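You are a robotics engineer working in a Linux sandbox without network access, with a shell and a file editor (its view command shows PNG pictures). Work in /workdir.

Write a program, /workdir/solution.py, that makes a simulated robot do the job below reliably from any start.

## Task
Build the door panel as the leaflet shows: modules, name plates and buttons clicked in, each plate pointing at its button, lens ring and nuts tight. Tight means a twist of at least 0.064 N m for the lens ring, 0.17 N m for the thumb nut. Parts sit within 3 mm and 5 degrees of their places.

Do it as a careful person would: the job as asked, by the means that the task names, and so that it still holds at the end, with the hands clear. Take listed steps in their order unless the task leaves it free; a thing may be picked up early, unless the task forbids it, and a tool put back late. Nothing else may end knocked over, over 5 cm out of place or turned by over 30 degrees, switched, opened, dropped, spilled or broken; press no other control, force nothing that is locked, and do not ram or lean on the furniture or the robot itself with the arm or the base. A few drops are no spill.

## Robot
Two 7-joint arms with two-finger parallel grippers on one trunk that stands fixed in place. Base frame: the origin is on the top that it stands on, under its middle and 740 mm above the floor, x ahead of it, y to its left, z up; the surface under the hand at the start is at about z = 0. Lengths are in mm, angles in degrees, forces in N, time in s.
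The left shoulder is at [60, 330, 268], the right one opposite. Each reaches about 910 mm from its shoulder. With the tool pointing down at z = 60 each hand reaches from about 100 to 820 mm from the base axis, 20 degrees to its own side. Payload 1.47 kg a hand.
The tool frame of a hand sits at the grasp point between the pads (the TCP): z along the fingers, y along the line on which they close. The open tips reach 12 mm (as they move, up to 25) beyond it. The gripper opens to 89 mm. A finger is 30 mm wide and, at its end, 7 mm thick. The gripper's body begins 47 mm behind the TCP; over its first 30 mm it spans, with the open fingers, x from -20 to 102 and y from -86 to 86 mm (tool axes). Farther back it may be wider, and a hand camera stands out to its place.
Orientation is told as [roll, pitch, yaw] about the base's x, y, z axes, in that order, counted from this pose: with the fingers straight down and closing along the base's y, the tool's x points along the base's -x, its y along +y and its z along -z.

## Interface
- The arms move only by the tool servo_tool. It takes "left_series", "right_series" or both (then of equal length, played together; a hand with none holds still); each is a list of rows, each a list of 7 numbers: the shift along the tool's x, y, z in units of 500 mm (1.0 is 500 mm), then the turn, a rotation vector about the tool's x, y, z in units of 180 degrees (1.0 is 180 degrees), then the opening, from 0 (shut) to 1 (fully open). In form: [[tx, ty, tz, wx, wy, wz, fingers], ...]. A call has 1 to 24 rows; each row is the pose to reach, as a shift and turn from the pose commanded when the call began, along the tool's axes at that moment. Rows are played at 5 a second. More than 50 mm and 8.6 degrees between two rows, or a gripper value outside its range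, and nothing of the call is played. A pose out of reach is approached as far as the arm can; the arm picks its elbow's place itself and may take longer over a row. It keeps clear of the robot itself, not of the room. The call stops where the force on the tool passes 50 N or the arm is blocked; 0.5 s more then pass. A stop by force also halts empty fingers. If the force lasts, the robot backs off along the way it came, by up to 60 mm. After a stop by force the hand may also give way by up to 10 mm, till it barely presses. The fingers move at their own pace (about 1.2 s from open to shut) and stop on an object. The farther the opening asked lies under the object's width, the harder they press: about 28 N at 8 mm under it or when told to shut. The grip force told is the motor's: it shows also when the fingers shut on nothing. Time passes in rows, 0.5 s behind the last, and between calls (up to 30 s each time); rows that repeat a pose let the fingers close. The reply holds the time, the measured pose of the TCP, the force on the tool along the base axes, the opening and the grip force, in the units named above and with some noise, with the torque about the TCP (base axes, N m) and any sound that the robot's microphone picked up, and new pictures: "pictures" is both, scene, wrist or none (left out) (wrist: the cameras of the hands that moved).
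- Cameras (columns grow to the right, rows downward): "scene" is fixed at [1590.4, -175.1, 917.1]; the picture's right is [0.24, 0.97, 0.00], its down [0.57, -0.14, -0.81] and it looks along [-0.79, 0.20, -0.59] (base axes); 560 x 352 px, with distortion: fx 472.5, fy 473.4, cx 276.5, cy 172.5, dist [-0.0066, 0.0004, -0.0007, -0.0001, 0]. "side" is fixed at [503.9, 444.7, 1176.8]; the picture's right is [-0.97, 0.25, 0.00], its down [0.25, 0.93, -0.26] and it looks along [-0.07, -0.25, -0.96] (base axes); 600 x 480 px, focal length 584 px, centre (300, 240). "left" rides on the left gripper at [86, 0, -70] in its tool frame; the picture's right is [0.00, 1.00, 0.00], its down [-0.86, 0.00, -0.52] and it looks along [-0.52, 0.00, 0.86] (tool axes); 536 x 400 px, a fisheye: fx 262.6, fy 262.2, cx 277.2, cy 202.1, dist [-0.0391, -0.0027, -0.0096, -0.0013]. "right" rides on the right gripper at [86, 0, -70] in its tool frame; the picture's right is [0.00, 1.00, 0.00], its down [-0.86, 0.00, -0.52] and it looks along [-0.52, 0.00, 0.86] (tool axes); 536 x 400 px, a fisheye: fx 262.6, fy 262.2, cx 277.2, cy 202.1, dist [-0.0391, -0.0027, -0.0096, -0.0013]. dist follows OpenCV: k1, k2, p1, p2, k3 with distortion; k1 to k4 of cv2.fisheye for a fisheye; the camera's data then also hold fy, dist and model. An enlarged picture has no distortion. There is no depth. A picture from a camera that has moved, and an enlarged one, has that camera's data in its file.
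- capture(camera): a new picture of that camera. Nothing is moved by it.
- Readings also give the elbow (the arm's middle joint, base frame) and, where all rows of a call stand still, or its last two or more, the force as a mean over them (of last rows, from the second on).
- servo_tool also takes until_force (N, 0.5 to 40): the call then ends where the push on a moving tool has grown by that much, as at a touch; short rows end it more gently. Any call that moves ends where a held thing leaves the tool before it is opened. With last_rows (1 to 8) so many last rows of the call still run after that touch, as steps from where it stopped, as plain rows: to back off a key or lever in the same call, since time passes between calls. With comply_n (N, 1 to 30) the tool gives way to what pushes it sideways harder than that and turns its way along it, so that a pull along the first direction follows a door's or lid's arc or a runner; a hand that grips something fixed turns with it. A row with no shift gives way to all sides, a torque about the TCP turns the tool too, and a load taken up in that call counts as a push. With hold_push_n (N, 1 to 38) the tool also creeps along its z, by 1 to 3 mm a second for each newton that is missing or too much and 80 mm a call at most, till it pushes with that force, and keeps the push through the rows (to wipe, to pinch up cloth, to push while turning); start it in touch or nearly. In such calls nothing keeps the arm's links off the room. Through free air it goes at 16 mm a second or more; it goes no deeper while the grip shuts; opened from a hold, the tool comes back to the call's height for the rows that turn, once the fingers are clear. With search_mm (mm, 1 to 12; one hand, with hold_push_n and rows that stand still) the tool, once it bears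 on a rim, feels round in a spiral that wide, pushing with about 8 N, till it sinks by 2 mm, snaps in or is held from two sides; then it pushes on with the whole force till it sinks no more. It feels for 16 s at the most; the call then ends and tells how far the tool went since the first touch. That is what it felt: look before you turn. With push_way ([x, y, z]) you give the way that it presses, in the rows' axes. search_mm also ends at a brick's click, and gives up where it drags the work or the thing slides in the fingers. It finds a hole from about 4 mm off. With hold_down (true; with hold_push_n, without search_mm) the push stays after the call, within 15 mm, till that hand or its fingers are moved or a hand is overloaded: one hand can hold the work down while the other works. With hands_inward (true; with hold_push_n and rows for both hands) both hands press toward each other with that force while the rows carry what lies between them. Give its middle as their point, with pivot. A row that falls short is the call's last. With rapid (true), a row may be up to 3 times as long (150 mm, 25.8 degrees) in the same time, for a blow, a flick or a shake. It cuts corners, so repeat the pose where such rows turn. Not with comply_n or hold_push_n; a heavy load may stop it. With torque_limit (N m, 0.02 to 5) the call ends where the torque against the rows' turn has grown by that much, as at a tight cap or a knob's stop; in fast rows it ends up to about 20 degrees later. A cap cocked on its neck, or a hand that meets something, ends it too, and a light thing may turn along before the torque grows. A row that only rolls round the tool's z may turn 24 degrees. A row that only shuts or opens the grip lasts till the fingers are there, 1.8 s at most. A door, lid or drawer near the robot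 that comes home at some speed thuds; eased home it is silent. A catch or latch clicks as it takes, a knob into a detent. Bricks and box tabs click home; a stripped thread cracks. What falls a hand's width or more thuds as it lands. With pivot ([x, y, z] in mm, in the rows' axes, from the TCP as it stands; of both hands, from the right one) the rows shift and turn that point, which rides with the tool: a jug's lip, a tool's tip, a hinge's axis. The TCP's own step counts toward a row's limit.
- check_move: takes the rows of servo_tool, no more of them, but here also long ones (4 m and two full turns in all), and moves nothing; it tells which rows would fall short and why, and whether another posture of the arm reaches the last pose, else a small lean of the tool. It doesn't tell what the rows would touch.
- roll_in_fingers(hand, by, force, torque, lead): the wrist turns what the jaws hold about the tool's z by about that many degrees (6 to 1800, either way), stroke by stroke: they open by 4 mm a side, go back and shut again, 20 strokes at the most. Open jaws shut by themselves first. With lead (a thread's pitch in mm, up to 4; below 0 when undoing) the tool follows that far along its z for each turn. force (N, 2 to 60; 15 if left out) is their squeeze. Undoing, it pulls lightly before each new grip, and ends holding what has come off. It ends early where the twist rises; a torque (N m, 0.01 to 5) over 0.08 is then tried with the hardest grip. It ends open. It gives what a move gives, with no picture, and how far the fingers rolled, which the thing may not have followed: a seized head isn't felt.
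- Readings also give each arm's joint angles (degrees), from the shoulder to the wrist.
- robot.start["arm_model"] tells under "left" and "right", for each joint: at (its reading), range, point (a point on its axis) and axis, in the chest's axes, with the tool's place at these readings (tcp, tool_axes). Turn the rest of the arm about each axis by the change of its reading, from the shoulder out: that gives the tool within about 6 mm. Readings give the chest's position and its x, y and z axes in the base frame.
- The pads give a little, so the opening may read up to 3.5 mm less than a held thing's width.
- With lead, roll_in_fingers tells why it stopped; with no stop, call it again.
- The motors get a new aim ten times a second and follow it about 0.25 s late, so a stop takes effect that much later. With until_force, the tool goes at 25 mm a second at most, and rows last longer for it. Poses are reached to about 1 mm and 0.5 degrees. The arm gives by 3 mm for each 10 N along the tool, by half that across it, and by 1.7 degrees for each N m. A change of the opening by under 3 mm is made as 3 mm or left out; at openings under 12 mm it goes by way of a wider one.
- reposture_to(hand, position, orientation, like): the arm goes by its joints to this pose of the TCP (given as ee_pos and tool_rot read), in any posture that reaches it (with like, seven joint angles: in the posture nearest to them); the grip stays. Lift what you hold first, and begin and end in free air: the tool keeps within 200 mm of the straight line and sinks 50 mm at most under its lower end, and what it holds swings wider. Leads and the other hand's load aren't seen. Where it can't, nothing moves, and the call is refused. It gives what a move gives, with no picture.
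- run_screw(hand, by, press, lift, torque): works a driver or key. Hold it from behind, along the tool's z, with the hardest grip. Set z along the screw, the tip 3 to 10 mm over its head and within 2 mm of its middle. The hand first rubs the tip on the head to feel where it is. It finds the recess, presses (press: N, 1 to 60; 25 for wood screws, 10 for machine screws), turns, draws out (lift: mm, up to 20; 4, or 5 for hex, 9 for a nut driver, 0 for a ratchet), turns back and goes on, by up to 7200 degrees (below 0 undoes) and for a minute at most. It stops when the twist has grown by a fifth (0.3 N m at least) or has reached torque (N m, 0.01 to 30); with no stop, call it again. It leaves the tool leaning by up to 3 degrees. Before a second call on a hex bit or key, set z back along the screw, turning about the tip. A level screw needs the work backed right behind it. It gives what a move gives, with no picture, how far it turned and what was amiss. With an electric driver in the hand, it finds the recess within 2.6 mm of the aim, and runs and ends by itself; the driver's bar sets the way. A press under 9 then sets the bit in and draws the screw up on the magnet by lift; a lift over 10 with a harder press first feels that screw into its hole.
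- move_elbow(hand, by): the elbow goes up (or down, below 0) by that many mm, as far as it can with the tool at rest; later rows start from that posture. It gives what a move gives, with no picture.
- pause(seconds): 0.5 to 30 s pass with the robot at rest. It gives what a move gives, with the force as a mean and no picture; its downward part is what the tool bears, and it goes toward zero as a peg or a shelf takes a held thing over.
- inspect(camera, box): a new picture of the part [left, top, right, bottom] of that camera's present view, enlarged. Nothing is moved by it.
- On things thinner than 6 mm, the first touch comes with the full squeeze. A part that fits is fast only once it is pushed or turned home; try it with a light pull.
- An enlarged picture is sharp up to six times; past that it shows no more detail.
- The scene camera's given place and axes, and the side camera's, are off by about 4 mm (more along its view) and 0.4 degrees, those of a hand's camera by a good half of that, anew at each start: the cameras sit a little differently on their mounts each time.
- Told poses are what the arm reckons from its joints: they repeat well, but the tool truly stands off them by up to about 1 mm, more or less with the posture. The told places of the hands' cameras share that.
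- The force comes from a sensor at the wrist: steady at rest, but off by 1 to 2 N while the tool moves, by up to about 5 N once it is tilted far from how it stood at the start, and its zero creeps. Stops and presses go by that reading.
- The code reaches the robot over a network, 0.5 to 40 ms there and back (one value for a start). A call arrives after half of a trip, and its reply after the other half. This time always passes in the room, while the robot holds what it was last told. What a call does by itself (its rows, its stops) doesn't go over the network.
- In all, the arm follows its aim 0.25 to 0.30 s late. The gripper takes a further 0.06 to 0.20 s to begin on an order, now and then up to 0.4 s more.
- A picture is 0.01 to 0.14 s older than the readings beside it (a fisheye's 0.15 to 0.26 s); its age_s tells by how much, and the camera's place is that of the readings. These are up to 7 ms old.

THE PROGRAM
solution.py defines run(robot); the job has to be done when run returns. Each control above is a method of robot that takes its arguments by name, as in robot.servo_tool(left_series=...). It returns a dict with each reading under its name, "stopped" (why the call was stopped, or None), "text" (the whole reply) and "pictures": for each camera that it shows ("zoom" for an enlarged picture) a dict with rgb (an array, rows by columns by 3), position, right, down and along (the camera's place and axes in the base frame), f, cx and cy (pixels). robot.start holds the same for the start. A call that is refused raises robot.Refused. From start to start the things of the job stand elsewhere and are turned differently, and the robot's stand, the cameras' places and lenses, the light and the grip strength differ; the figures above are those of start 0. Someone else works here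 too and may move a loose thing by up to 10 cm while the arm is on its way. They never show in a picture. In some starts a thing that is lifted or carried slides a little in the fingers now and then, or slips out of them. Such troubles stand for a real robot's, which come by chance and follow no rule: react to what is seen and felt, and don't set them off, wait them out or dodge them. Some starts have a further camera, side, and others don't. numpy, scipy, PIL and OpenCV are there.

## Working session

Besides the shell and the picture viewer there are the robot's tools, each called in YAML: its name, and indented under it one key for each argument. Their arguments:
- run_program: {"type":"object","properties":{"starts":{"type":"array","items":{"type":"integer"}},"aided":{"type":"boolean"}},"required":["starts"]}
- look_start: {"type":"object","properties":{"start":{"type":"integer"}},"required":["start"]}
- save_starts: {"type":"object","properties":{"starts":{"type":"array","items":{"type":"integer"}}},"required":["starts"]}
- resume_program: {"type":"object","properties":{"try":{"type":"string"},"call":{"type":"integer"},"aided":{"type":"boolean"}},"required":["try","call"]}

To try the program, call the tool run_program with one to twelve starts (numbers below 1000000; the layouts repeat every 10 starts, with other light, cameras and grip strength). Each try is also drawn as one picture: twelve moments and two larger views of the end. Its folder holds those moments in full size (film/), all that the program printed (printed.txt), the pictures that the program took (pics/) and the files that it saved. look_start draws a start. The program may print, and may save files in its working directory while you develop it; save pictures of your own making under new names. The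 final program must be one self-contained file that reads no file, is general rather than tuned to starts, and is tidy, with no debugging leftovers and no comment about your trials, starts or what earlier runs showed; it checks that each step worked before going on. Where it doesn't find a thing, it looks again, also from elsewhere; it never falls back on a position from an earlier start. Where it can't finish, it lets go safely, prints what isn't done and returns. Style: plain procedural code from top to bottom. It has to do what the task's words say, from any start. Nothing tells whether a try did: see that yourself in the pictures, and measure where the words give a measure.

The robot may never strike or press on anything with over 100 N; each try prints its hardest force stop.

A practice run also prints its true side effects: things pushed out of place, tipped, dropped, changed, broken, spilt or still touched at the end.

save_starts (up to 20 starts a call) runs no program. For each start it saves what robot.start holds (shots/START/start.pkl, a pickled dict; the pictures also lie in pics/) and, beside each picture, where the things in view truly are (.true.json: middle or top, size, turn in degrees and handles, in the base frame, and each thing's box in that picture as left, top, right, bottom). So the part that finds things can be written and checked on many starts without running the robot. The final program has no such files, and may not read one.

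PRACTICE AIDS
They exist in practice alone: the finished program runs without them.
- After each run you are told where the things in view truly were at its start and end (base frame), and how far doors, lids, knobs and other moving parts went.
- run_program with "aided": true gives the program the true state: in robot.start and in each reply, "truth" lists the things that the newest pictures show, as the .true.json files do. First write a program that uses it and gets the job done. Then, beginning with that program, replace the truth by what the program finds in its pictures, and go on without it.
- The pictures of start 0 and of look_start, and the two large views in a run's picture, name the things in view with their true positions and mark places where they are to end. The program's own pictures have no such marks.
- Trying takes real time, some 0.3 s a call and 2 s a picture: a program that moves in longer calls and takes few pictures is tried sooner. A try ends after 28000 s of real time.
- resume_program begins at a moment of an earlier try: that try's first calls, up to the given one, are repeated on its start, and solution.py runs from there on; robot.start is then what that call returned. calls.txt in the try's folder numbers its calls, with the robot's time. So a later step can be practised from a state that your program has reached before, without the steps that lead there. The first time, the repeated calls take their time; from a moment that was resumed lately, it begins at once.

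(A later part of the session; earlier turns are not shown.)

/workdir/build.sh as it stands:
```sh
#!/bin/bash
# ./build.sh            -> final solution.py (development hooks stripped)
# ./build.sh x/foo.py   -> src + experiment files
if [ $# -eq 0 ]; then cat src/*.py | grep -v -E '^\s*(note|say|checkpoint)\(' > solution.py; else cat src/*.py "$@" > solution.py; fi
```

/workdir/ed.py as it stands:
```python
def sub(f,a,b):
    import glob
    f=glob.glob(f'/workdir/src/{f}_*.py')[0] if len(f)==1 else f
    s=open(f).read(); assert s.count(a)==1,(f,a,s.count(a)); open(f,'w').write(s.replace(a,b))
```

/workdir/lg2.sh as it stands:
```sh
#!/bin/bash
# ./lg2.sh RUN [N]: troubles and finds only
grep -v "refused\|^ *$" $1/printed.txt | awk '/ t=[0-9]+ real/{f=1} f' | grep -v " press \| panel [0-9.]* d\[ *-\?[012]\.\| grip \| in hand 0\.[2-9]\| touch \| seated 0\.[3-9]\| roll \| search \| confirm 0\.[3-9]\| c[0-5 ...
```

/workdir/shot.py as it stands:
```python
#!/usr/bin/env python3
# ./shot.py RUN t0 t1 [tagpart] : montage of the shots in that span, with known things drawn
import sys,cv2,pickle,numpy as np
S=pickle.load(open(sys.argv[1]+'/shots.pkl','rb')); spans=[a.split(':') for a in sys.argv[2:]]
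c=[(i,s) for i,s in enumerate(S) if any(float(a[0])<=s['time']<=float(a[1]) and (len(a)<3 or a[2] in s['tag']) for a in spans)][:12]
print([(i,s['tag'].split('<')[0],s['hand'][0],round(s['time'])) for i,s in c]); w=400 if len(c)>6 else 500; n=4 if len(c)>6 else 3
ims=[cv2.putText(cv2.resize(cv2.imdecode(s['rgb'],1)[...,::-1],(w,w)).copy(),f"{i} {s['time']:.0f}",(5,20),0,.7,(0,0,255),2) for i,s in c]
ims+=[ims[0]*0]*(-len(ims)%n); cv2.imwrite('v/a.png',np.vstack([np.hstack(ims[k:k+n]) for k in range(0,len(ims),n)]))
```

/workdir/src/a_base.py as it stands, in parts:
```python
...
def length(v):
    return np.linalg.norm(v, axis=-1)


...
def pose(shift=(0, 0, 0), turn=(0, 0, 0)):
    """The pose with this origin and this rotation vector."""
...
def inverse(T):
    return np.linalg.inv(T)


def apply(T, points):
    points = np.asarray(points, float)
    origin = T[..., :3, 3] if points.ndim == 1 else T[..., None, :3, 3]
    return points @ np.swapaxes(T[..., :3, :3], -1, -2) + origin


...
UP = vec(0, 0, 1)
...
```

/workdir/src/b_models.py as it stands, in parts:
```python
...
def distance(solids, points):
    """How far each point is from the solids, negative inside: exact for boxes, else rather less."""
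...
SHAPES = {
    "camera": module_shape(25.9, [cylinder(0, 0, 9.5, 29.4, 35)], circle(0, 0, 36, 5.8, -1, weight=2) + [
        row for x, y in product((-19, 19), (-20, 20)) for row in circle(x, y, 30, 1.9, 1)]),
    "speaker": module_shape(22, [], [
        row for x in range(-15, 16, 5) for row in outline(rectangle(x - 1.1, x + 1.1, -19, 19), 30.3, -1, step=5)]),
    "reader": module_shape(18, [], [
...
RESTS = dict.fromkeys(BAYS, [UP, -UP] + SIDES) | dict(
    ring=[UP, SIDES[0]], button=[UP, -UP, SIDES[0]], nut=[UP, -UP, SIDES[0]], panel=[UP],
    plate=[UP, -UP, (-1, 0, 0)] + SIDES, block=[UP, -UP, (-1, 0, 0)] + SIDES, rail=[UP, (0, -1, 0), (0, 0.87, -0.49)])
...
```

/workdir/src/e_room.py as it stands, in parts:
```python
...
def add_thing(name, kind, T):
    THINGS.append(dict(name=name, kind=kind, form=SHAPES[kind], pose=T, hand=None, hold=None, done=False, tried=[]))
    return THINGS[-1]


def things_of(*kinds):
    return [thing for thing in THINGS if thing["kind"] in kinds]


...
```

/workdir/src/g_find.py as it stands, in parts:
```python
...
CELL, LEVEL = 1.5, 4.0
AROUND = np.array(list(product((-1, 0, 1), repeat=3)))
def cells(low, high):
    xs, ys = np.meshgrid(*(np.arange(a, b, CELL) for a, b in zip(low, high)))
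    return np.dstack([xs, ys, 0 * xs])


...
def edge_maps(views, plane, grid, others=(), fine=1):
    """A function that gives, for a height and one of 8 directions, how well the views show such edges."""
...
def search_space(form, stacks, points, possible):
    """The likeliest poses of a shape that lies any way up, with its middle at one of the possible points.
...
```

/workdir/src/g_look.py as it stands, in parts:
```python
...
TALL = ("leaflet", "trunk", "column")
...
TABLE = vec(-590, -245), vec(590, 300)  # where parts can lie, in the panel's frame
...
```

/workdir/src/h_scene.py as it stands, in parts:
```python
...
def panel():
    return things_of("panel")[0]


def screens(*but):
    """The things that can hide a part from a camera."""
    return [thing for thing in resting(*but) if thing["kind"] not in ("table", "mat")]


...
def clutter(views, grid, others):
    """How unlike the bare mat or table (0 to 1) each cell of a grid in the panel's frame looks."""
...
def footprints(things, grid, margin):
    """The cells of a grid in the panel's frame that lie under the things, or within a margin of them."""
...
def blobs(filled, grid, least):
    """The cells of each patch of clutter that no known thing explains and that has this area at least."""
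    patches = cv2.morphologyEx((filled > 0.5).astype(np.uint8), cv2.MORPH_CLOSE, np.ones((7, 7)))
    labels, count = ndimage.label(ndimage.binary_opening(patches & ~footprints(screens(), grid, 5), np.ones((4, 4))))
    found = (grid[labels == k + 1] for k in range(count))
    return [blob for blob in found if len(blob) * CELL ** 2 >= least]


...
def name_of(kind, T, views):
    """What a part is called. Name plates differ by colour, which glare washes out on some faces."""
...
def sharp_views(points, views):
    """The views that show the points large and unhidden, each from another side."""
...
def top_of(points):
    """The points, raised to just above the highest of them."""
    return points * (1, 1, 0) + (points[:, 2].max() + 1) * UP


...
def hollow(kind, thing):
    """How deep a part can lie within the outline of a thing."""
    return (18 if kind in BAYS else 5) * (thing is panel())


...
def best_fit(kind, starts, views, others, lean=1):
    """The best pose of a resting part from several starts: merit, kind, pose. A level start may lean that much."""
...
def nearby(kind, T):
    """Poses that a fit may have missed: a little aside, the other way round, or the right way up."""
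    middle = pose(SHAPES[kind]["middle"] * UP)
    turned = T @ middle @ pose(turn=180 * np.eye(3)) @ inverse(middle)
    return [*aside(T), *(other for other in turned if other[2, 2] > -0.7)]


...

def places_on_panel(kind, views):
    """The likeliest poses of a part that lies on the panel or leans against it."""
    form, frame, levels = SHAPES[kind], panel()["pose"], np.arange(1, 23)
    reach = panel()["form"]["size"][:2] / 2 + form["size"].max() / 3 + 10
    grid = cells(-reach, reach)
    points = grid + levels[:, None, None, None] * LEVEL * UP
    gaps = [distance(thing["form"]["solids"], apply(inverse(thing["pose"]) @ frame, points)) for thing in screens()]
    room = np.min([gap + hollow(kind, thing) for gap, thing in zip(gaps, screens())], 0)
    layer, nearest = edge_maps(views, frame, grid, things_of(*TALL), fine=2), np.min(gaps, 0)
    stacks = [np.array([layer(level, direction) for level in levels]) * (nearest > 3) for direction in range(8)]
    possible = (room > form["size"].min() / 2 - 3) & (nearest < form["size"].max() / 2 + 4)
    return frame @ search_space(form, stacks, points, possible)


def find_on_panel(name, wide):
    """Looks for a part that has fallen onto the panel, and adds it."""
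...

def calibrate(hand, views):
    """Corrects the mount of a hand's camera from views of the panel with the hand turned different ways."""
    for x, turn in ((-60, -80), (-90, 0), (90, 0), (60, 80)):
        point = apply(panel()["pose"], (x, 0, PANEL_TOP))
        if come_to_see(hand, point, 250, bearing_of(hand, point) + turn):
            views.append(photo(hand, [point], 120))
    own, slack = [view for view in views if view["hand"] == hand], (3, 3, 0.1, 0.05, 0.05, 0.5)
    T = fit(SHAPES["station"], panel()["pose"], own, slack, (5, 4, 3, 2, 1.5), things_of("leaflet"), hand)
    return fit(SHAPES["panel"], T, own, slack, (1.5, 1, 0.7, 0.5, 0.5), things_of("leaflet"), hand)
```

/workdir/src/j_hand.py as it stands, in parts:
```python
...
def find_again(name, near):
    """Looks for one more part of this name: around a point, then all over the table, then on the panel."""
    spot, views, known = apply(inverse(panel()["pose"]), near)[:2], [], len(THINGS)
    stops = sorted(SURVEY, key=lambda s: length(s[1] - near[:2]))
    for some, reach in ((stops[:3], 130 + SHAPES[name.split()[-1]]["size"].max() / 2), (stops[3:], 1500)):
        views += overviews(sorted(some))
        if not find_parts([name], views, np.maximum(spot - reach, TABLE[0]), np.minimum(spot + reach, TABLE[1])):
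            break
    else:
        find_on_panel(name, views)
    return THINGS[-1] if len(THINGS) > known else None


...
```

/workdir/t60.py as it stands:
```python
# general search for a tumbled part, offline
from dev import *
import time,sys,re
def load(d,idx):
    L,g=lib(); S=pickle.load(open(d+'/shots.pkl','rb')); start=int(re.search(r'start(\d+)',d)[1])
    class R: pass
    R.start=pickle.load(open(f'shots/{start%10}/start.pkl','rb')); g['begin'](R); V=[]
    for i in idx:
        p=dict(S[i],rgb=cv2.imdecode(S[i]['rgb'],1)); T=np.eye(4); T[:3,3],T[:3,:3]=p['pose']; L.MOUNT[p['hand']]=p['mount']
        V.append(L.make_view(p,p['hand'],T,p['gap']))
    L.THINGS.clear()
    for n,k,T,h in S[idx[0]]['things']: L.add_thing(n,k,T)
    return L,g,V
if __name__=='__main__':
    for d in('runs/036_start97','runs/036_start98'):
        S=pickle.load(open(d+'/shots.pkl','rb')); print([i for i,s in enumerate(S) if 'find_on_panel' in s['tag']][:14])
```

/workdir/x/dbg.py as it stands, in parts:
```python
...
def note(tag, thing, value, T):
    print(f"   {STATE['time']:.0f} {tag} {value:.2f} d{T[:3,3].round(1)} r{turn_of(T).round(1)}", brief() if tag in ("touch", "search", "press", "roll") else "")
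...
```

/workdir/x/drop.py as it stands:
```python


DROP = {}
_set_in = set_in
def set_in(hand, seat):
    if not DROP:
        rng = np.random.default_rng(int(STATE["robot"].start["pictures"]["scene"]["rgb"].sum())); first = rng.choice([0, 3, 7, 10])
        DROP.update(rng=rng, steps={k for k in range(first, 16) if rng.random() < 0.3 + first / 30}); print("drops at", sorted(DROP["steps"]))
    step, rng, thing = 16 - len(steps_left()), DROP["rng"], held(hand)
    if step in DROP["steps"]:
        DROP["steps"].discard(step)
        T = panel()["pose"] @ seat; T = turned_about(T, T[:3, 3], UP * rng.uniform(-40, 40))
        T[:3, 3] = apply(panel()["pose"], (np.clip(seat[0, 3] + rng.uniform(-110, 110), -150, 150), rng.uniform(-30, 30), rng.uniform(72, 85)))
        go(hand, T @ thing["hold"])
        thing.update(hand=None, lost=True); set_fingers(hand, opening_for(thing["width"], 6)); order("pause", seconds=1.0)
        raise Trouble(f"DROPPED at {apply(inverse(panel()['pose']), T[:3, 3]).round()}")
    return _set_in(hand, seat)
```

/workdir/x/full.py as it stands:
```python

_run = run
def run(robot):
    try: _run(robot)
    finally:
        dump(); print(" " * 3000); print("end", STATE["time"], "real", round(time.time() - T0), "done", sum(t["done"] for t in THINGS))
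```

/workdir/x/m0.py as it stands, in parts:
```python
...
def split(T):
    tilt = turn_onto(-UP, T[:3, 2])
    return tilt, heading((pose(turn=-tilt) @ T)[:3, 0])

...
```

```bash
cd /workdir; python3 - <<'E'
from ed import sub
sub('i','''        if high[1] - low[1] < thing["form"]["size"].min() + 20:''','''        if np.all((high - low)[:2] < (100, thing["form"]["size"].min() + 20)):''')
E
./lg2.sh runs/037_start110 70 | tail -32 | cut -c1-120; python3 - <<'E'
import pickle
S=pickle.load(open('/workdir/runs/037_start110/shots.pkl','rb'))
last=None
for i,s in enumerate(S):
    tr=[(t['centre'],t['tilt']) for t in s['truth'] or [] if 'nut' in t['name'] and abs(t['centre'][0]-480)<15]
    if tr and tr!=last: print(i,s['time'],s['tag'],tr); last=tr
E
```

```text
nut: DROPPED at [-150. 23. 76.]
 1628 on panel 0.27 d[428.2 -6.3 48.5] r[ -0.9 -3. -143.3] 
nut t=1628 right c15.0 w23 A[ 79 640 40 12 -8 -124] B[ 68 551 40 14 -6 -113]
nut t=1657 right c13.9 w23 A[ 68 549 37 0 0 107] B[ 50 608 37 0 0 -75]
nut t=1697 left c12.5 w23 A[-26 436 37 0 0 21] B[-28 474 37 0 0 -97]
nut t=1730 left c13.2 w23 A[-28 474 37 0 0 -97] B[-29 512 37 0 0 4]
nut: no hand can take the nut
nut t=1751 left c13.9 w23 A[-29 512 37 0 0 -16] B[-29 512 37 0 0 -96]
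nut t=1772 left c14.6 w23 A[-29 512 37 0 0 64] B[-29 512 37 0 0 4]
nut t=1797 right c14.6 w23 A[ 43 606 37 0 0 -108] B[ 43 606 37 0 0 92]
nut t=1832 left c15.3 w23 A[-29 512 37 0 0 104] B[-29 512 37 0 0 4]
nut: no hand can take the nut
nut t=1867 right c15.3 w23 A[ 43 606 37 0 0 92] B[ 43 606 37 0 0 92]
nut t=1896 left c16.0 w23 A[-29 512 37 0 0 -56] B[-29 512 37 0 0 4]
nut t=1929 right c16.0 w23 A[ 43 606 37 0 0 32] B[ 43 606 37 0 0 92]
nut t=1960 right c16.7 w23 A[ 43 606 37 0 0 -8] B[ 43 606 37 0 0 -108]
nut: no hand can take the nut
nut t=1984 left c17.7 w23 A[ -29 512 37 0 0 -136] B[-29 512 37 0 0 -96]
nut t=2017 right c18.8 w23 A[ 43 606 37 0 0 -148] B[ 43 606 37 0 0 92]
nut t=2062 left c18.8 w23 A[-29 512 37 0 0 144] B[-29 512 37 0 0 -96]
nut t=2101 right c20.6 w23 A[ 43 606 37 0 0 172] B[ 43 606 37 0 0 92]
nut: no hand can take the nut
nut t=2148 left c21.0 w23 A[ -29 512 37 0 0 -176] B[-29 512 37 0 0 4]
nut: the nut slipped out of the fingers
 2212 nut 0.38 d[507.6 79.5 24. ] r[ -69. -166.2 0. ] 
nut t=2212 right c20.7 w23 A[ 42 605 40 -14 4 73] B[ 43 608 40 14 -5 -108]
nut t=2262 left c21.8 w23 A[-29 512 37 0 0 -56] B[-29 512 37 0 0 -96]
nut t=2301 left c22.5 w23 A[-29 512 37 0 0 -96] B[-29 512 37 0 0 4]
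nut t=2333 right c22.5 w23 A[ 43 606 37 0 0 -108] B[ 43 606 37 0 0 92]
nut: no hand can take the nut
Giving up: no hand can take the nut. Parts not in place: nut, nut
end 2385.0 real 3008 done 14
163 1417.3 overview<<genexpr><overviews [([480.0, -144.0, 20.0], 150)]
206 1722.4 measure<put_down<fetch [([478.0, 108.0, 75.0], 180), ([480.0, -144.0, 20.0], 150)]
207 1733.3 confirm<take<fetch [([479.0, 109.0, 16.0], 180), ([480.0, -144.0, 20.0], 150)]
208 1743.4 measure<put_down<fetch [([480.0, -144.0, 20.0], 150)]
227 2037.8 confirm<take<fetch [([480.0, -144.0, 20.0], 151)]
```

```bash
cd /workdir; ./shot.py runs/037_start110 1415:1440 1500:1630:study
```

```text
[(163, 'overview', 'r', 1417), (164, 'overview', 'r', 1419), (165, 'overview', 'r', 1422), (166, 'study', 'r', 1424), (167, 'study', 'r', 1426), (168, 'study', 'l', 1440), (186, 'study', 'l', 1506), (187, 'study', 'r', 1532), (188, 'study', 'r', 1534), (189, 'study', 'r', 1537), (190, 'study', 'r', 1538), (191, 'study', 'l', 1551)]
```

View /workdir/v/a.png

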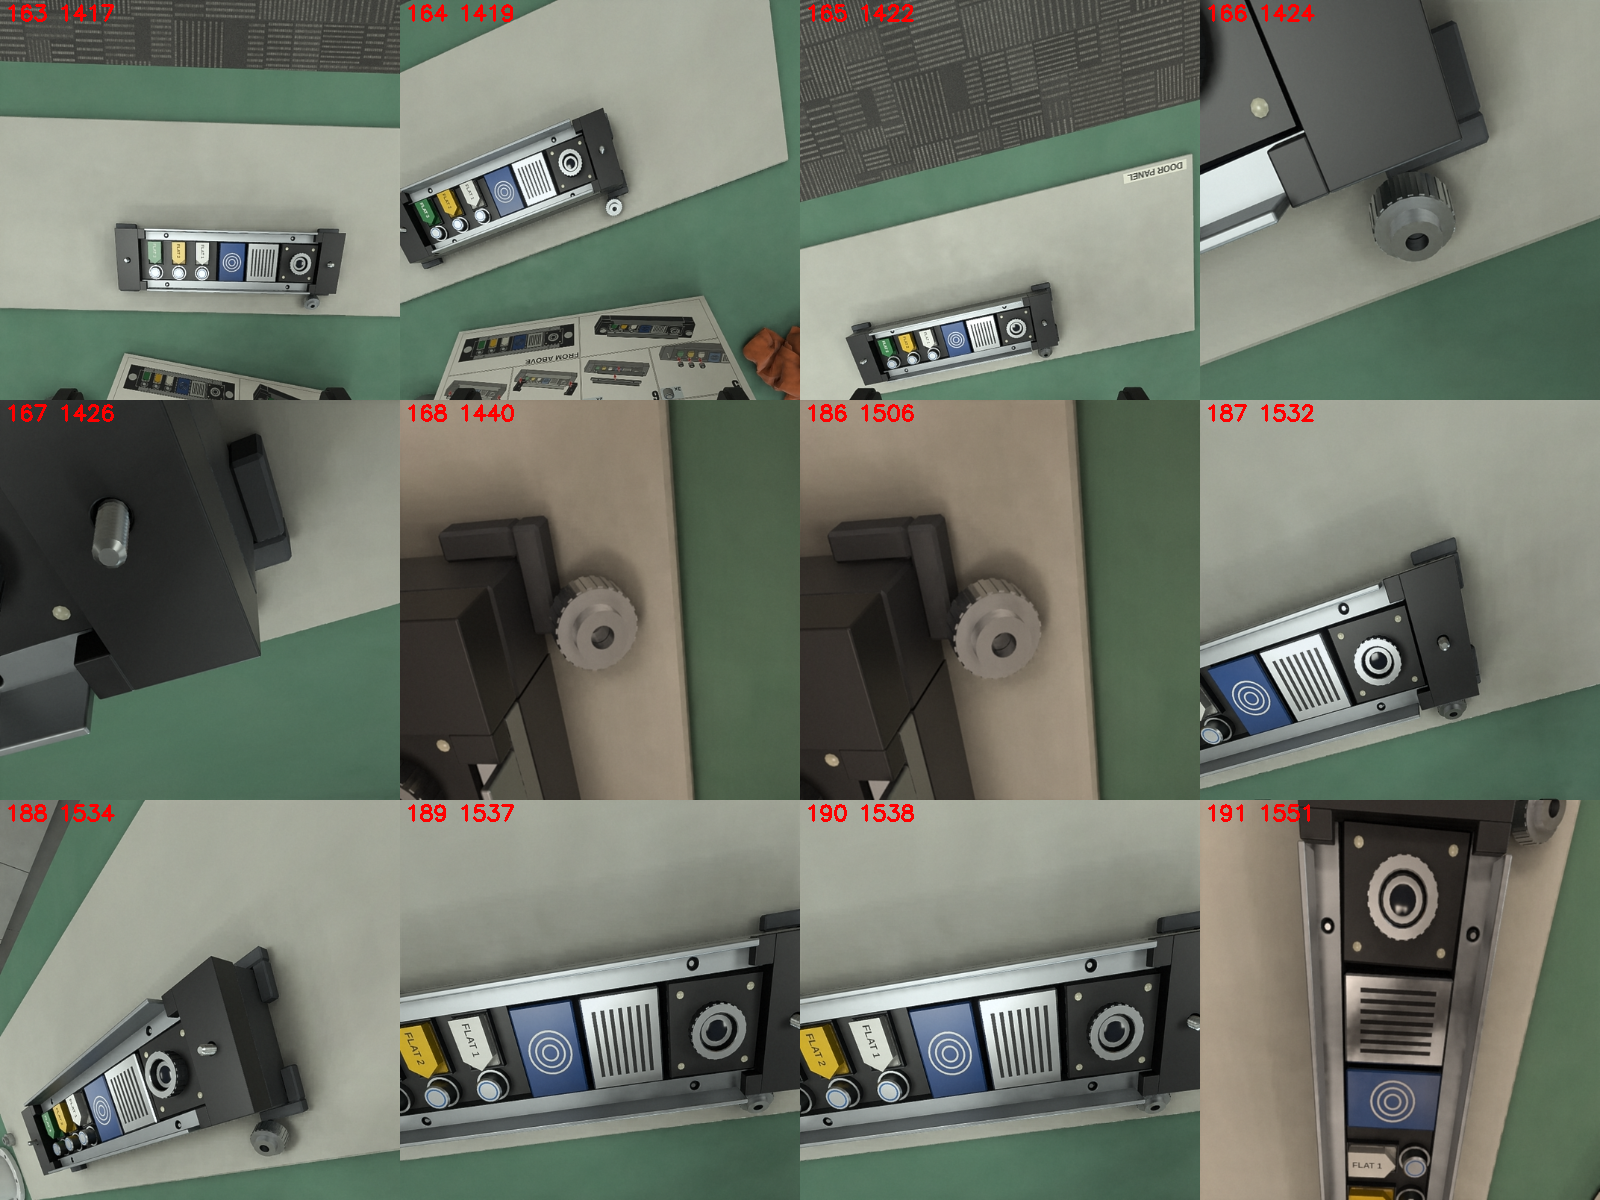

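```bash
cd /workdir; python3 - <<'E'
from ed import sub
s=open('src/h_scene.py').read()
a=s.index('def places_on_panel'); b=s.index('def calibrate')
s=s[:a]+'''def places_in(kind, views, low, high):
    """The likeliest poses of a part that lies on or against other things, in a region of the panel's frame."""
    form, frame, grid, levels = SHAPES[kind], panel()["pose"], cells(low, high), np.arange(-1, 23)
    points = grid + levels[:, None, None, None] * LEVEL * UP
    gaps = [distance(thing["form"]["solids"], apply(inverse(thing["pose"]) @ frame, points)) for thing in screens()]
    room = np.min([gap + hollow(kind, thing) for gap, thing in zip(gaps, screens())], 0)
    layer, nearest = edge_maps(views, frame, grid, things_of(*TALL), fine=2), np.min(gaps, 0)
    stacks = [np.array([layer(level, direction) for level in levels]) * (nearest > 3) for direction in range(8)]
    possible = (room > form["size"].min() / 2 - 3) & (nearest < form["size"].max() / 2 + 4)
    return frame @ search_space(form, stacks, points, possible)


def fit_tumbled(name, spots, margin, wide):
    """The merit and pose of the best fit of a part that lies any way up near some spots in the panel's frame."""
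    kind, views, points, options = name.split()[-1], [], np.concatenate(spots)[:, :2], []
    study([apply(panel()["pose"], spot) for spot in spots], views)
    starts = places_in(kind, views + wide, points.min(0) - margin, points.max(0) + margin) if views else []
    for _, _, T in sorted((best_fit(kind, [T], views, screens(), 8) for T in starts), key=lambda option: -option[0])[:5]:
        points = top_of(apply(T, SHAPES[kind]["corners"]))
        study([points], views)
        merit, _, T = best_fit(kind, nearby(kind, T), views, screens(), 8)
        if name_of(kind, T, sharp_views(points, views) or views) == name:
            options.append((merit, T))
    return max(options, key=lambda option: option[0], default=(0, pose()))


def find_tumbled(name, wide):
    """Looks for a part that leans on the panel or on another part, or else lies on the panel, and adds it."""
    kind, grid, options = name.split()[-1], cells(*TABLE), []
    size, beside = SHAPES[kind]["size"].max(), grid[footprints(things_of(*RESTS), grid, 12)]
    for blob in blobs(clutter(wide, grid, screens()), grid, 2 * size + 50):
        if np.isin(blob @ (1, 1j, 0), beside @ (1, 1j, 0)).any() and 0.4 < length(np.ptp(blob, axis=0)) / size < 3:
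            options.append(fit_tumbled(name, [blob[::len(blob) // 30 + 1] + 12 * UP], 25, []))
    if all(merit < 0.4 for merit, _ in options):
        spots = [AROUND * (45, 40, 10) + (x, 0, 50) for x in (-120, -40, 40, 120)]
        options.append(fit_tumbled(name, spots, size / 3 + 20, wide))
    merit, T = max(options, key=lambda option: option[0])
    note("tumbled", None, merit, T)
    if merit > 0.3:
        add_thing(name, kind, T)


'''+s[b:]
open('src/h_scene.py','w').write(s)
sub('/workdir/src/j_hand.py','find_on_panel(name, views)','find_tumbled(name, views)')
E
cat > t67.py <<'E'
from t60 import *
np.set_printoptions(suppress=True,linewidth=200)
# t67.py RUN NAME wide-range close-list : find_tumbled with study replaced by stored views
d,name=sys.argv[1:3]; W=list(range(*map(int,sys.argv[3].split(':')))); C=list(map(int,sys.argv[4].split(',')))
S=pickle.load(open(d+'/shots.pkl','rb')); W=[i for i in W if S[i]['tag'].startswith('overview')]
L,g,V=load(d,C+W); close,wide=V[:len(C)],V[len(C):]
for t in L.THINGS: t['done']=False
def study(spots,views):
    if not views:
        views+=L.sharp_views(spots[0],close) if len(spots)==1 else []
        print('study',spots[0].mean(0).round(),len(spots),len(views))
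g['study']=study; g['note']=lambda tag,_,m,T:print(tag,round(m,2),L.apply(T,L.SHAPES[name.split()[-1]]['middle']).round(1),T[2,:3].round(2))
t=time.time(); L.find_tumbled(name,wide); print(round(time.time()-t))
E
python3 t67.py runs/037_start110 nut 163:186 166,167,168 & python3 t67.py runs/037_start116 rail 189:207 192,193; wait
```

```text
study [ 477. -145.   20.] 1 2
tumbled 0.42 [ 479.4 -144.4   19.1] [ 0.46  0.08 -0.89]
8
study [412.  39.  20.] 1 2
study [ 509. -155.   58.] 4 0
tumbled 0.34 [394.3  63.1  20.1] [-0.   -0.92 -0.39]
55
```

```bash
cd /workdir; sed -i 's/rng.uniform(-30, 30), rng.uniform(72, 85)/rng.uniform(-45, 45), rng.uniform(68, 82)/' x/drop.py; sed -i 's/g\[.drag_free.\]=drag_free/g["drag_free"]=drag_free\n    def find_lost():\n        for t in L.THINGS: t["lost"]=False\n    g["find_lost"]=find_lost/' t35.py; timeout 500 python3 t35.py 1 8; ./build.sh x/dbg.py x/drop.py x/full.py; cp solution.py old/sol_038.py; python3 -c "import ast;ast.parse(open('solution.py').read())"
```

```text
== 1
  sim 774 calls 281 cpu 52
== 8
  back [21. 28. 15. 14. 21. 28. 14. 14. 22. 29. 34. 27. 21. 28. 34. 27.] [-11.  -4.  22.] [-0.  0. 18.] [ 2. -6. -0.]
  sim 821 calls 310 cpu 51
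```

```bash
cd /workdir; cmp solution.py old/sol_038.py && echo same; ls -d runs/03[7-9]*
```

```text
same
runs/037_start110
runs/037_start111
runs/037_start112
runs/037_start113
runs/037_start114
runs/037_start116
runs/037_start117
runs/037_start119
```

run_program:
  starts: [120,121,122,123,124,126,127,128]
  aided: true

```text
start 120: the program ran to its end; ended at 1295 s after 749 calls; force stops 0; side effects: none; picture: runs/038_start120/film.png
truly, at the start (base frame, mm): side rail middle [494.0, 70.0, 23.0], turned 135.0 degrees; end block middle [174.0, 449.0, 10.0], turned -173.0 degrees; side rail middle [603.0, 110.0, 20.0], turned 147.0 degrees; end block middle [403.0, 329.0, 10.0], turned -125.0 degrees; camera module middle [550.0, -263.0, 24.0], turned -177.0 degrees; speaker module middle [724.0, -294.0, 19.0], turned 144.0 degrees; reader module middle [625.0, -130.0, 23.0], turned 138.0 degrees; lens ring middle [718.0, -204.0, 14.0], turned 111.0 degrees; white name plate middle [146.0, 178.0, 16.0], turned 90.0 degrees; call button middle [300.0, 153.0, 16.0], turned 153.0 degrees; yellow name plate middle [237.0, 131.0, 16.0], turned 135.0 degrees; call button middle [244.0, 186.0, 16.0], turned 96.0 degrees; green name plate middle [85.0, 6.0, 8.0], turned 23.0 degrees; call button middle [167.0, 259.0, 16.0], turned -46.0 degrees; thumb nut middle [211.0, 317.0, 16.0], turned -88.0 degrees; thumb nut middle [236.0, 356.0, 16.0], turned 149.0 degrees
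truly, at the end (base frame, mm): side rail middle [494.0, 70.0, 23.0], turned 135.0 degrees; end block middle [174.0, 449.0, 10.0], turned -173.0 degrees; side rail middle [603.0, 111.0, 20.0], turned 147.0 degrees; end block middle [403.0, 329.0, 10.0], turned -125.0 degrees; camera module middle [495.0, -72.0, 38.0], turned -46.0 degrees; speaker module middle [458.0, -35.0, 35.0], turned 135.0 degrees; reader module middle [427.0, -4.0, 35.0], turned 135.0 degrees; lens ring middle [495.0, -72.0, 56.0], turned 117.0 degrees; white name plate middle [404.0, 34.0, 46.0], turned 135.0 degrees; call button middle [300.0, 153.0, 16.0], turned 153.0 degrees; yellow name plate middle [380.0, 58.0, 46.0], turned 135.0 degrees; call button middle [244.0, 186.0, 16.0], turned 96.0 degrees; green name plate middle [87.0, -40.0, 8.0], turned -20.0 degrees; call button middle [167.0, 259.0, 16.0], turned -46.0 degrees; thumb nut middle [211.0, 317.0, 16.0], turned -88.0 degrees; thumb nut middle [236.0, 356.0, 16.0], turned 149.0 degrees
                                                                                                                                                                                                                                                                                                                                                                                                                                                                                                                                                                                                                                                                                                                                                                                                                                                                                                                                                                                                                                                                                                                                                                                                                                                                                                                                                                                                         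                                                                                                                                                                                                                                                                                                                                                                                                                                                                                                                                                                                                                                                                                                                                                                                                                                                                                                                                                                                                                                                                                                                                                              
end 1294.7 real 2789 done 6

start 121: the program ran to its end; ended at 2556 s after 1403 calls; force stops 0; side effects: none; picture: runs/038_start121/film.png
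truly, at the start (base frame, mm): side rail middle [494.0, 70.0, 23.0], turned 135.0 degrees; end block middle [410.0, 304.0, 16.0], turned 123.0 degrees; side rail middle [610.0, 72.0, 23.0], turned -26.0 degrees; end block middle [291.0, 303.0, 18.0], turned 135.0 degrees; camera module middle [580.0, -191.0, 26.0], turned 135.0 degrees; speaker module middle [500.0, -300.0, 15.0], turned 2.0 degrees; reader module middle [641.0, -119.0, 23.0], turned -149.0 degrees; lens ring middle [701.0, -214.0, 14.0], turned -59.0 degrees; white name plate middle [65.0, 210.0, 9.0], turned 65.0 degrees; call button middle [290.0, 167.0, 16.0], turned 42.0 degrees; yellow name plate middle [237.0, 131.0, 16.0], turned 135.0 degrees; call button middle [242.0, 257.0, 16.0], turned -54.0 degrees; green name plate middle [194.0, 173.0, 16.0], turned 135.0 degrees; call button middle [151.0, 269.0, 16.0], turned -112.0 degrees; thumb nut middle [228.0, 313.0, 16.0], turned -117.0 degrees; thumb nut middle [258.0, 415.0, 11.0], turned -141.0 degrees
truly, at the end (base frame, mm): side rail middle [400.0, -26.0, 53.0], turned 135.0 degrees; end block middle [524.0, -99.0, 48.0], turned -45.0 degrees; side rail middle [450.0, 24.0, 53.0], turned -45.0 degrees; end block middle [326.0, 98.0, 48.0], turned 135.0 degrees; camera module middle [496.0, -72.0, 38.0], turned 134.0 degrees; speaker module middle [459.0, -35.0, 35.0], turned -45.0 degrees; reader module middle [428.0, -4.0, 35.0], turned -45.0 degrees; lens ring middle [496.0, -72.0, 56.0], turned 123.0 degrees; white name plate middle [405.0, 34.0, 46.0], turned 135.0 degrees; call button middle [361.0, 38.0, 46.0], turned -53.0 degrees; yellow name plate middle [381.0, 58.0, 46.0], turned 135.0 degrees; call button middle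 [337.0, 62.0, 46.0], turned -150.0 degrees; green name plate middle [357.0, 82.0, 46.0], turned 135.0 degrees; call button middle [385.0, 14.0, 46.0], turned -44.0 degrees; thumb nut middle [323.0, 101.0, 66.0], turned -57.0 degrees; thumb nut middle [526.0, -102.0, 66.0], turned 129.0 degrees
                                                                                                                                                                                                                                                                                                                                                                                                                                                                                                                                                                                                                                                                                                                                                                                                                                                                                                                                                                                                                                                                                                                                                                                                                                                                                                                                                                                                                                                                                                                                                                                                                                                                                                                                                                                                                                                                                                                                                                                                                                                                                                                                                                                        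                                                                                                                                                                                                                                                                                                                                                                              
end 2555.8 real 5101 done 16

start 122: the program ran to its end; ended at 2204 s after 1177 calls; force stops 0; side effects: none; picture: runs/038_start122/film.png
truly, at the start (base frame, mm): side rail middle [494.0, 70.0, 23.0], turned 135.0 degrees; end block middle [477.0, 153.0, 18.0], turned -142.0 degrees; side rail middle [649.0, 69.0, 15.0], turned -40.0 degrees; end block middle [291.0, 303.0, 18.0], turned 135.0 degrees; camera module middle [578.0, -223.0, 26.0], turned -39.0 degrees; speaker module middle [608.0, -330.0, 20.0], turned 145.0 degrees; reader module middle [697.0, -91.0, 23.0], turned -168.0 degrees; lens ring middle [693.0, -198.0, 14.0], turned 25.0 degrees; white name plate middle [105.0, 186.0, 13.0], turned 90.0 degrees; call button middle [283.0, 177.0, 16.0], turned 135.0 degrees; yellow name plate middle [237.0, 131.0, 16.0], turned 135.0 degrees; call button middle [240.0, 219.0, 16.0], turned 135.0 degrees; green name plate middle [194.0, 173.0, 16.0], turned 135.0 degrees; call button middle [163.0, 258.0, 16.0], turned 59.0 degrees; thumb nut middle [201.0, 324.0, 16.0], turned 128.0 degrees; thumb nut middle [391.0, 310.0, 9.0], turned -63.0 degrees
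truly, at the end (base frame, mm): side rail middle [399.0, -26.0, 53.0], turned 135.0 degrees; end block middle [523.0, -99.0, 48.0], turned -45.0 degrees; side rail middle [449.0, 24.0, 53.0], turned -45.0 degrees; end block middle [326.0, 98.0, 48.0], turned 135.0 degrees; camera module middle [496.0, -72.0, 38.0], turned 134.0 degrees; speaker module middle [459.0, -35.0, 35.0], turned 135.0 degrees; reader module middle [428.0, -4.0, 35.0], turned -45.0 degrees; lens ring middle [496.0, -72.0, 56.0], turned 75.0 degrees; white name plate middle [405.0, 34.0, 46.0], turned 135.0 degrees; call button middle [361.0, 38.0, 46.0], turned 147.0 degrees; yellow name plate middle [381.0, 58.0, 46.0], turned 135.0 degrees; call button middle [385.0, 14.0, 46.0], turned 152.0 degrees; green name plate middle [357.0, 82.0, 46.0], turned 134.0 degrees; call button middle [337.0, 62.0, 46.0], turned 154.0 degrees; thumb nut middle [322.0, 101.0, 66.0], turned 152.0 degrees; thumb nut middle [526.0, -102.0, 66.0], turned 143.0 degrees
                                                                                                                                                                                                                                                                                                                                                                                                                                                                                                                                                                                                                                                                                                                                                                                                                                                                                                                                                                                                                                                                                                                                                                                                                                                                                                                                                                                                             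                                                                                                                                                                                                                                                                                                                                                                                                                                                                                                                                                                                                                                                                                                                                                                                                                                                                                                                                                                                                                                                                                                                                                         
end 2204.4 real 4686 done 16

start 123: the program ran to its end; ended at 3082 s after 1770 calls; force stops 0; side effects: none; picture: runs/038_start123/film.png
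truly, at the start (base frame, mm): side rail middle [582.0, 101.0, 15.0], turned 139.0 degrees; end block middle [246.0, 413.0, 10.0], turned 46.0 degrees; side rail middle [482.0, 53.0, 23.0], turned 107.0 degrees; end block middle [412.0, 227.0, 16.0], turned 124.0 degrees; camera module middle [552.0, -286.0, 26.0], turned 154.0 degrees; speaker module middle [592.0, -369.0, 21.0], turned -137.0 degrees; reader module middle [645.0, -102.0, 23.0], turned -176.0 degrees; lens ring middle [671.0, -196.0, 14.0], turned -54.0 degrees; white name plate middle [52.0, 157.0, 9.0], turned 146.0 degrees; call button middle [272.0, 146.0, 16.0], turned -51.0 degrees; yellow name plate middle [202.0, 95.0, 16.0], turned 135.0 degrees; call button middle [206.0, 156.0, 16.0], turned -38.0 degrees; green name plate middle [159.0, 138.0, 16.0], turned 135.0 degrees; call button middle [160.0, 191.0, 16.0], turned -155.0 degrees; thumb nut middle [216.0, 255.0, 16.0], turned 10.0 degrees; thumb nut middle [199.0, 354.0, 9.0], turned -68.0 degrees
truly, at the end (base frame, mm): side rail middle [473.0, -13.0, 15.0], turned -43.0 degrees; end block middle [246.0, 413.0, 10.0], turned 46.0 degrees; side rail middle [364.0, -60.0, 53.0], turned 135.0 degrees; end block middle [412.0, 228.0, 16.0], turned 125.0 degrees; camera module middle [461.0, -107.0, 39.0], turned 135.0 degrees; speaker module middle [424.0, -70.0, 36.0], turned -44.0 degrees; reader module middle [393.0, -39.0, 35.0], turned 135.0 degrees; lens ring middle [461.0, -107.0, 56.0], turned -176.0 degrees; white name plate middle [370.0, -1.0, 46.0], turned 135.0 degrees; call button middle [302.0, 27.0, 46.0], turned -166.0 degrees; yellow name plate middle [346.0, 23.0, 46.0], turned 134.0 degrees; call button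 middle [326.0, 3.0, 46.0], turned -149.0 degrees; green name plate middle [322.0, 47.0, 46.0], turned 135.0 degrees; call button middle [350.0, -21.0, 46.0], turned 70.0 degrees; thumb nut middle [217.0, 255.0, 16.0], turned 10.0 degrees; thumb nut middle [199.0, 354.0, 9.0], turned -67.0 degrees
                                                                                                                                                                                                                                                                                                                                                                                                                                                                                                                                                                                                                                                                                                                                                                                                                                                                                                                                                                                                                                                                                                                                                                                                                                                                                                                                                                                                                                                                                                                                                                                                                                                                                                                                                                                                                                                                                                                                                                                                                                                                                                                                                                                     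                                                                                                                                                                                                                                                                                                                                                                                 
end 3082.2 real 5384 done 11

start 124: the program ran to its end; ended at 2361 s after 1336 calls; force stops 0; side effects: panel name0 on the floor; picture: runs/038_start124/film.png
truly, at the start (base frame, mm): side rail middle [494.0, -1.0, 23.0], turned 135.0 degrees; end block middle [416.0, 234.0, 10.0], turned 46.0 degrees; side rail middle [611.0, 17.0, 21.0], turned 127.0 degrees; end block middle [307.0, 275.0, 18.0], turned -82.0 degrees; camera module middle [578.0, -311.0, 26.0], turned -150.0 degrees; speaker module middle [484.0, -431.0, 15.0], turned -71.0 degrees; reader module middle [647.0, -148.0, 23.0], turned -81.0 degrees; lens ring middle [708.0, -224.0, 14.0], turned -56.0 degrees; white name plate middle [67.0, 72.0, 8.0], turned -141.0 degrees; call button middle [294.0, 132.0, 16.0], turned 146.0 degrees; yellow name plate middle [237.0, 60.0, 16.0], turned 135.0 degrees; call button middle [252.0, 153.0, 16.0], turned -149.0 degrees; green name plate middle [194.0, 103.0, 16.0], turned 135.0 degrees; call button middle [166.0, 200.0, 16.0], turned 14.0 degrees; thumb nut middle [210.0, 264.0, 16.0], turned -96.0 degrees; thumb nut middle [182.0, 314.0, 8.0], turned -31.0 degrees
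truly, at the end (base frame, mm): side rail middle [494.0, -1.0, 23.0], turned 135.0 degrees; end block middle [416.0, 234.0, 10.0], turned 46.0 degrees; side rail middle [613.0, 19.0, 20.0], turned 129.0 degrees; end block middle [307.0, 275.0, 18.0], turned -82.0 degrees; camera module middle [496.0, -143.0, 38.0], turned 134.0 degrees; speaker module middle [459.0, -106.0, 36.0], turned 135.0 degrees; reader module middle [427.0, -74.0, 35.0], turned 135.0 degrees; lens ring middle [495.0, -143.0, 56.0], turned -39.0 degrees; white name plate middle [1931.0, 76.0, -732.0], turned -179.0 degrees; call button middle [294.0, 132.0, 16.0], turned 146.0 degrees; yellow name plate middle [237.0, 60.0, 16.0], turned 135.0 degrees; call button middle [252.0, 153.0, 16.0], turned -149.0 degrees; green name plate middle [194.0, 103.0, 16.0], turned 135.0 degrees; call button middle [166.0, 200.0, 16.0], turned 14.0 degrees; thumb nut middle [210.0, 264.0, 16.0], turned -96.0 degrees; thumb nut middle [182.0, 314.0, 8.0], turned -31.0 degrees
                                                                                                                                                                                                                                                                                                                                                                                                                                                                                                                                                                                                                                                                                                                                                                                                                                                                                                                                                                                                                                                                                                                                                                                                                                                                                                                                                                                                   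                                                                                                                                                                                                                                                                                                                                                                                                                                                                                                                                                                                                                                                                                                                                                                                                                                                                                                                                                                                                                                                                                                                                                                    
end 2361.4 real 4600 done 4

start 126: the program ran to its end; ended at 2719 s after 1518 calls; force stops 0; side effects: none; picture: runs/038_start126/film.png
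truly, at the start (base frame, mm): side rail middle [333.0, 146.0, 23.0], turned 138.0 degrees; end block middle [350.0, 321.0, 10.0], turned -137.0 degrees; side rail middle [641.0, -44.0, 23.0], turned -76.0 degrees; end block middle [500.0, 155.0, 13.0], turned -146.0 degrees; camera module middle [458.0, -393.0, 18.0], turned -147.0 degrees; speaker module middle [791.0, -363.0, 15.0], turned -176.0 degrees; reader module middle [640.0, -227.0, 23.0], turned 91.0 degrees; lens ring middle [728.0, -247.0, 14.0], turned 135.0 degrees; white name plate middle [139.0, 145.0, 16.0], turned -43.0 degrees; call button middle [283.0, 106.0, 16.0], turned 135.0 degrees; yellow name plate middle [237.0, 60.0, 16.0], turned 135.0 degrees; call button middle [240.0, 149.0, 16.0], turned 135.0 degrees; green name plate middle [182.0, 93.0, 16.0], turned -103.0 degrees; call button middle [180.0, 208.0, 16.0], turned -148.0 degrees; thumb nut middle [223.0, 258.0, 16.0], turned 135.0 degrees; thumb nut middle [196.0, 317.0, 8.0], turned 117.0 degrees
truly, at the end (base frame, mm): side rail middle [399.0, -95.0, 53.0], turned 135.0 degrees; end block middle [326.0, 29.0, 48.0], turned 135.0 degrees; side rail middle [449.0, -46.0, 53.0], turned -45.0 degrees; end block middle [522.0, -169.0, 48.0], turned -45.0 degrees; camera module middle [496.0, -142.0, 38.0], turned 134.0 degrees; speaker module middle [459.0, -106.0, 36.0], turned 135.0 degrees; reader module middle [428.0, -74.0, 35.0], turned -45.0 degrees; lens ring middle [496.0, -142.0, 56.0], turned 114.0 degrees; white name plate middle [405.0, -36.0, 46.0], turned 135.0 degrees; call button middle [323.0, -194.0, 8.0], turned -129.0 degrees; yellow name plate middle [381.0, -12.0, 46.0], turned 135.0 degrees;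 call button middle [337.0, -8.0, 46.0], turned -90.0 degrees; green name plate middle [357.0, 12.0, 46.0], turned 135.0 degrees; call button middle [385.0, -56.0, 46.0], turned -111.0 degrees; thumb nut middle [526.0, -173.0, 66.0], turned 55.0 degrees; thumb nut middle [322.0, 31.0, 66.0], turned -170.0 degrees
                                                                                                                                                                                                                                                                                                                                                                                                                                                                                                                                                                                                                                                                                                                                                                                                                                                                                                                                                                                                                                                                                                                                                                                                                                                                                                                                                                                                                                                                                                                                                                                                                                                                                                                                                                                                                                                                                                                                                                                                                                                                                                                                                                     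                                                                                                                                                                                                                                                                                                                                                                                                 
end 2719.1 real 5406 done 16

start 127: the program ran to its end; ended at 1827 s after 1113 calls; force stops 0; side effects: none; picture: runs/038_start127/film.png
truly, at the start (base frame, mm): side rail middle [494.0, 70.0, 23.0], turned 135.0 degrees; end block middle [444.0, 246.0, 18.0], turned -61.0 degrees; side rail middle [572.0, 110.0, 23.0], turned 112.0 degrees; end block middle [291.0, 303.0, 18.0], turned 135.0 degrees; camera module middle [580.0, -191.0, 26.0], turned 135.0 degrees; speaker module middle [635.0, -242.0, 23.0], turned -100.0 degrees; reader module middle [753.0, -88.0, 23.0], turned 122.0 degrees; lens ring middle [690.0, -161.0, 14.0], turned 45.0 degrees; white name plate middle [69.0, 124.0, 8.0], turned 36.0 degrees; call button middle [272.0, 182.0, 16.0], turned -165.0 degrees; yellow name plate middle [293.0, 141.0, 16.0], turned -70.0 degrees; call button middle [240.0, 219.0, 16.0], turned 135.0 degrees; green name plate middle [182.0, 182.0, 16.0], turned 63.0 degrees; call button middle [203.0, 291.0, 16.0], turned -154.0 degrees; thumb nut middle [221.0, 344.0, 16.0], turned 45.0 degrees; thumb nut middle [243.0, 382.0, 16.0], turned -15.0 degrees
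truly, at the end (base frame, mm): side rail middle [382.0, -79.0, 15.0], turned 143.0 degrees; end block middle [444.0, 247.0, 17.0], turned -61.0 degrees; side rail middle [400.0, -25.0, 53.0], turned 135.0 degrees; end block middle [291.0, 303.0, 18.0], turned 135.0 degrees; camera module middle [495.0, -72.0, 38.0], turned -46.0 degrees; speaker module middle [459.0, -35.0, 35.0], turned 135.0 degrees; reader module middle [427.0, -4.0, 35.0], turned -45.0 degrees; lens ring middle [495.0, -72.0, 56.0], turned 114.0 degrees; white name plate middle [404.0, 34.0, 46.0], turned 135.0 degrees; call button middle [385.0, 15.0, 46.0], turned -144.0 degrees; yellow name plate middle [380.0, 58.0, 46.0], turned 136.0 degrees; call button middle [337.0, 63.0, 46.0], turned -116.0 degrees; green name plate middle [356.0, 82.0, 46.0], turned 136.0 degrees; call button middle [361.0, 39.0, 46.0], turned -129.0 degrees; thumb nut middle [221.0, 344.0, 16.0], turned 45.0 degrees; thumb nut middle [243.0, 382.0, 16.0], turned -15.0 degrees
                                                                                                                                                                                                                                                                                                                                                                                                                                                                                                                                                                                                                                                                                                                                                                                                                                                                                                                                                                                                                                                                                                                                                                                                                                                                                                                                                                                                         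                                                                                                                                                                                                                                                                                                                                                                                                                                                                                                                                                                                                                                                                                                                                                                                                                                                                                                                                                                                                                                                                                                                                                             
end 1826.7 real 3636 done 11

start 128: the program ran to its end; ended at 3685 s after 2146 calls; force stops 0; side effects: none; picture: runs/038_start128/film.png
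truly, at the start (base frame, mm): side rail middle [733.0, -108.0, 23.0], turned 134.0 degrees; end block middle [398.0, 270.0, 18.0], turned 36.0 degrees; side rail middle [804.0, -55.0, 7.0], turned -45.0 degrees; end block middle [25.0, 134.0, 10.0], turned 43.0 degrees; camera module middle [588.0, -265.0, 26.0], turned -108.0 degrees; speaker module middle [654.0, -258.0, 23.0], turned 137.0 degrees; reader module middle [661.0, -109.0, 23.0], turned 135.0 degrees; lens ring middle [711.0, -164.0, 14.0], turned 44.0 degrees; white name plate middle [106.0, 48.0, 8.0], turned -45.0 degrees; call button middle [280.0, 199.0, 16.0], turned 14.0 degrees; yellow name plate middle [237.0, 131.0, 16.0], turned 135.0 degrees; call button middle [240.0, 219.0, 16.0], turned 135.0 degrees; green name plate middle [194.0, 173.0, 16.0], turned 135.0 degrees; call button middle [167.0, 280.0, 16.0], turned -35.0 degrees; thumb nut middle [212.0, 332.0, 16.0], turned -137.0 degrees; thumb nut middle [245.0, 421.0, 8.0], turned -88.0 degrees
truly, at the end (base frame, mm): side rail middle [400.0, -25.0, 53.0], turned 135.0 degrees; end block middle [398.0, 270.0, 18.0], turned 36.0 degrees; side rail middle [411.0, 105.0, 15.0], turned -46.0 degrees; end block middle [25.0, 134.0, 10.0], turned 43.0 degrees; camera module middle [496.0, -72.0, 39.0], turned -46.0 degrees; speaker module middle [459.0, -35.0, 35.0], turned 135.0 degrees; reader module middle [428.0, -4.0, 35.0], turned 135.0 degrees; lens ring middle [496.0, -72.0, 56.0], turned 104.0 degrees; white name plate middle [405.0, 34.0, 46.0], turned 135.0 degrees; call button middle [386.0, 15.0, 46.0], turned -94.0 degrees; yellow name plate middle [381.0, 58.0, 46.0], turned 135.0 degrees; call button middle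 [338.0, 63.0, 46.0], turned -164.0 degrees; green name plate middle [357.0, 82.0, 46.0], turned 134.0 degrees; call button middle [362.0, 39.0, 46.0], turned 62.0 degrees; thumb nut middle [212.0, 332.0, 16.0], turned -137.0 degrees; thumb nut middle [245.0, 421.0, 8.0], turned -88.0 degrees
                                                                                                                                                                                                                                                                                                                                                                                                                                                                                                                                                                                                                                                                                                                                                                                                                                                                                                                                                                                                                                                                                                                                                                                                                                                                                                                                                                                                                                                                                                                                                                                                                                                                                                                                                                                                                                                                                                                                                                                                                                                                                                                                                                                          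                                                                                                                                                                                                                                                                                                                                                                            
end 3684.8 real 5844 done 11
```

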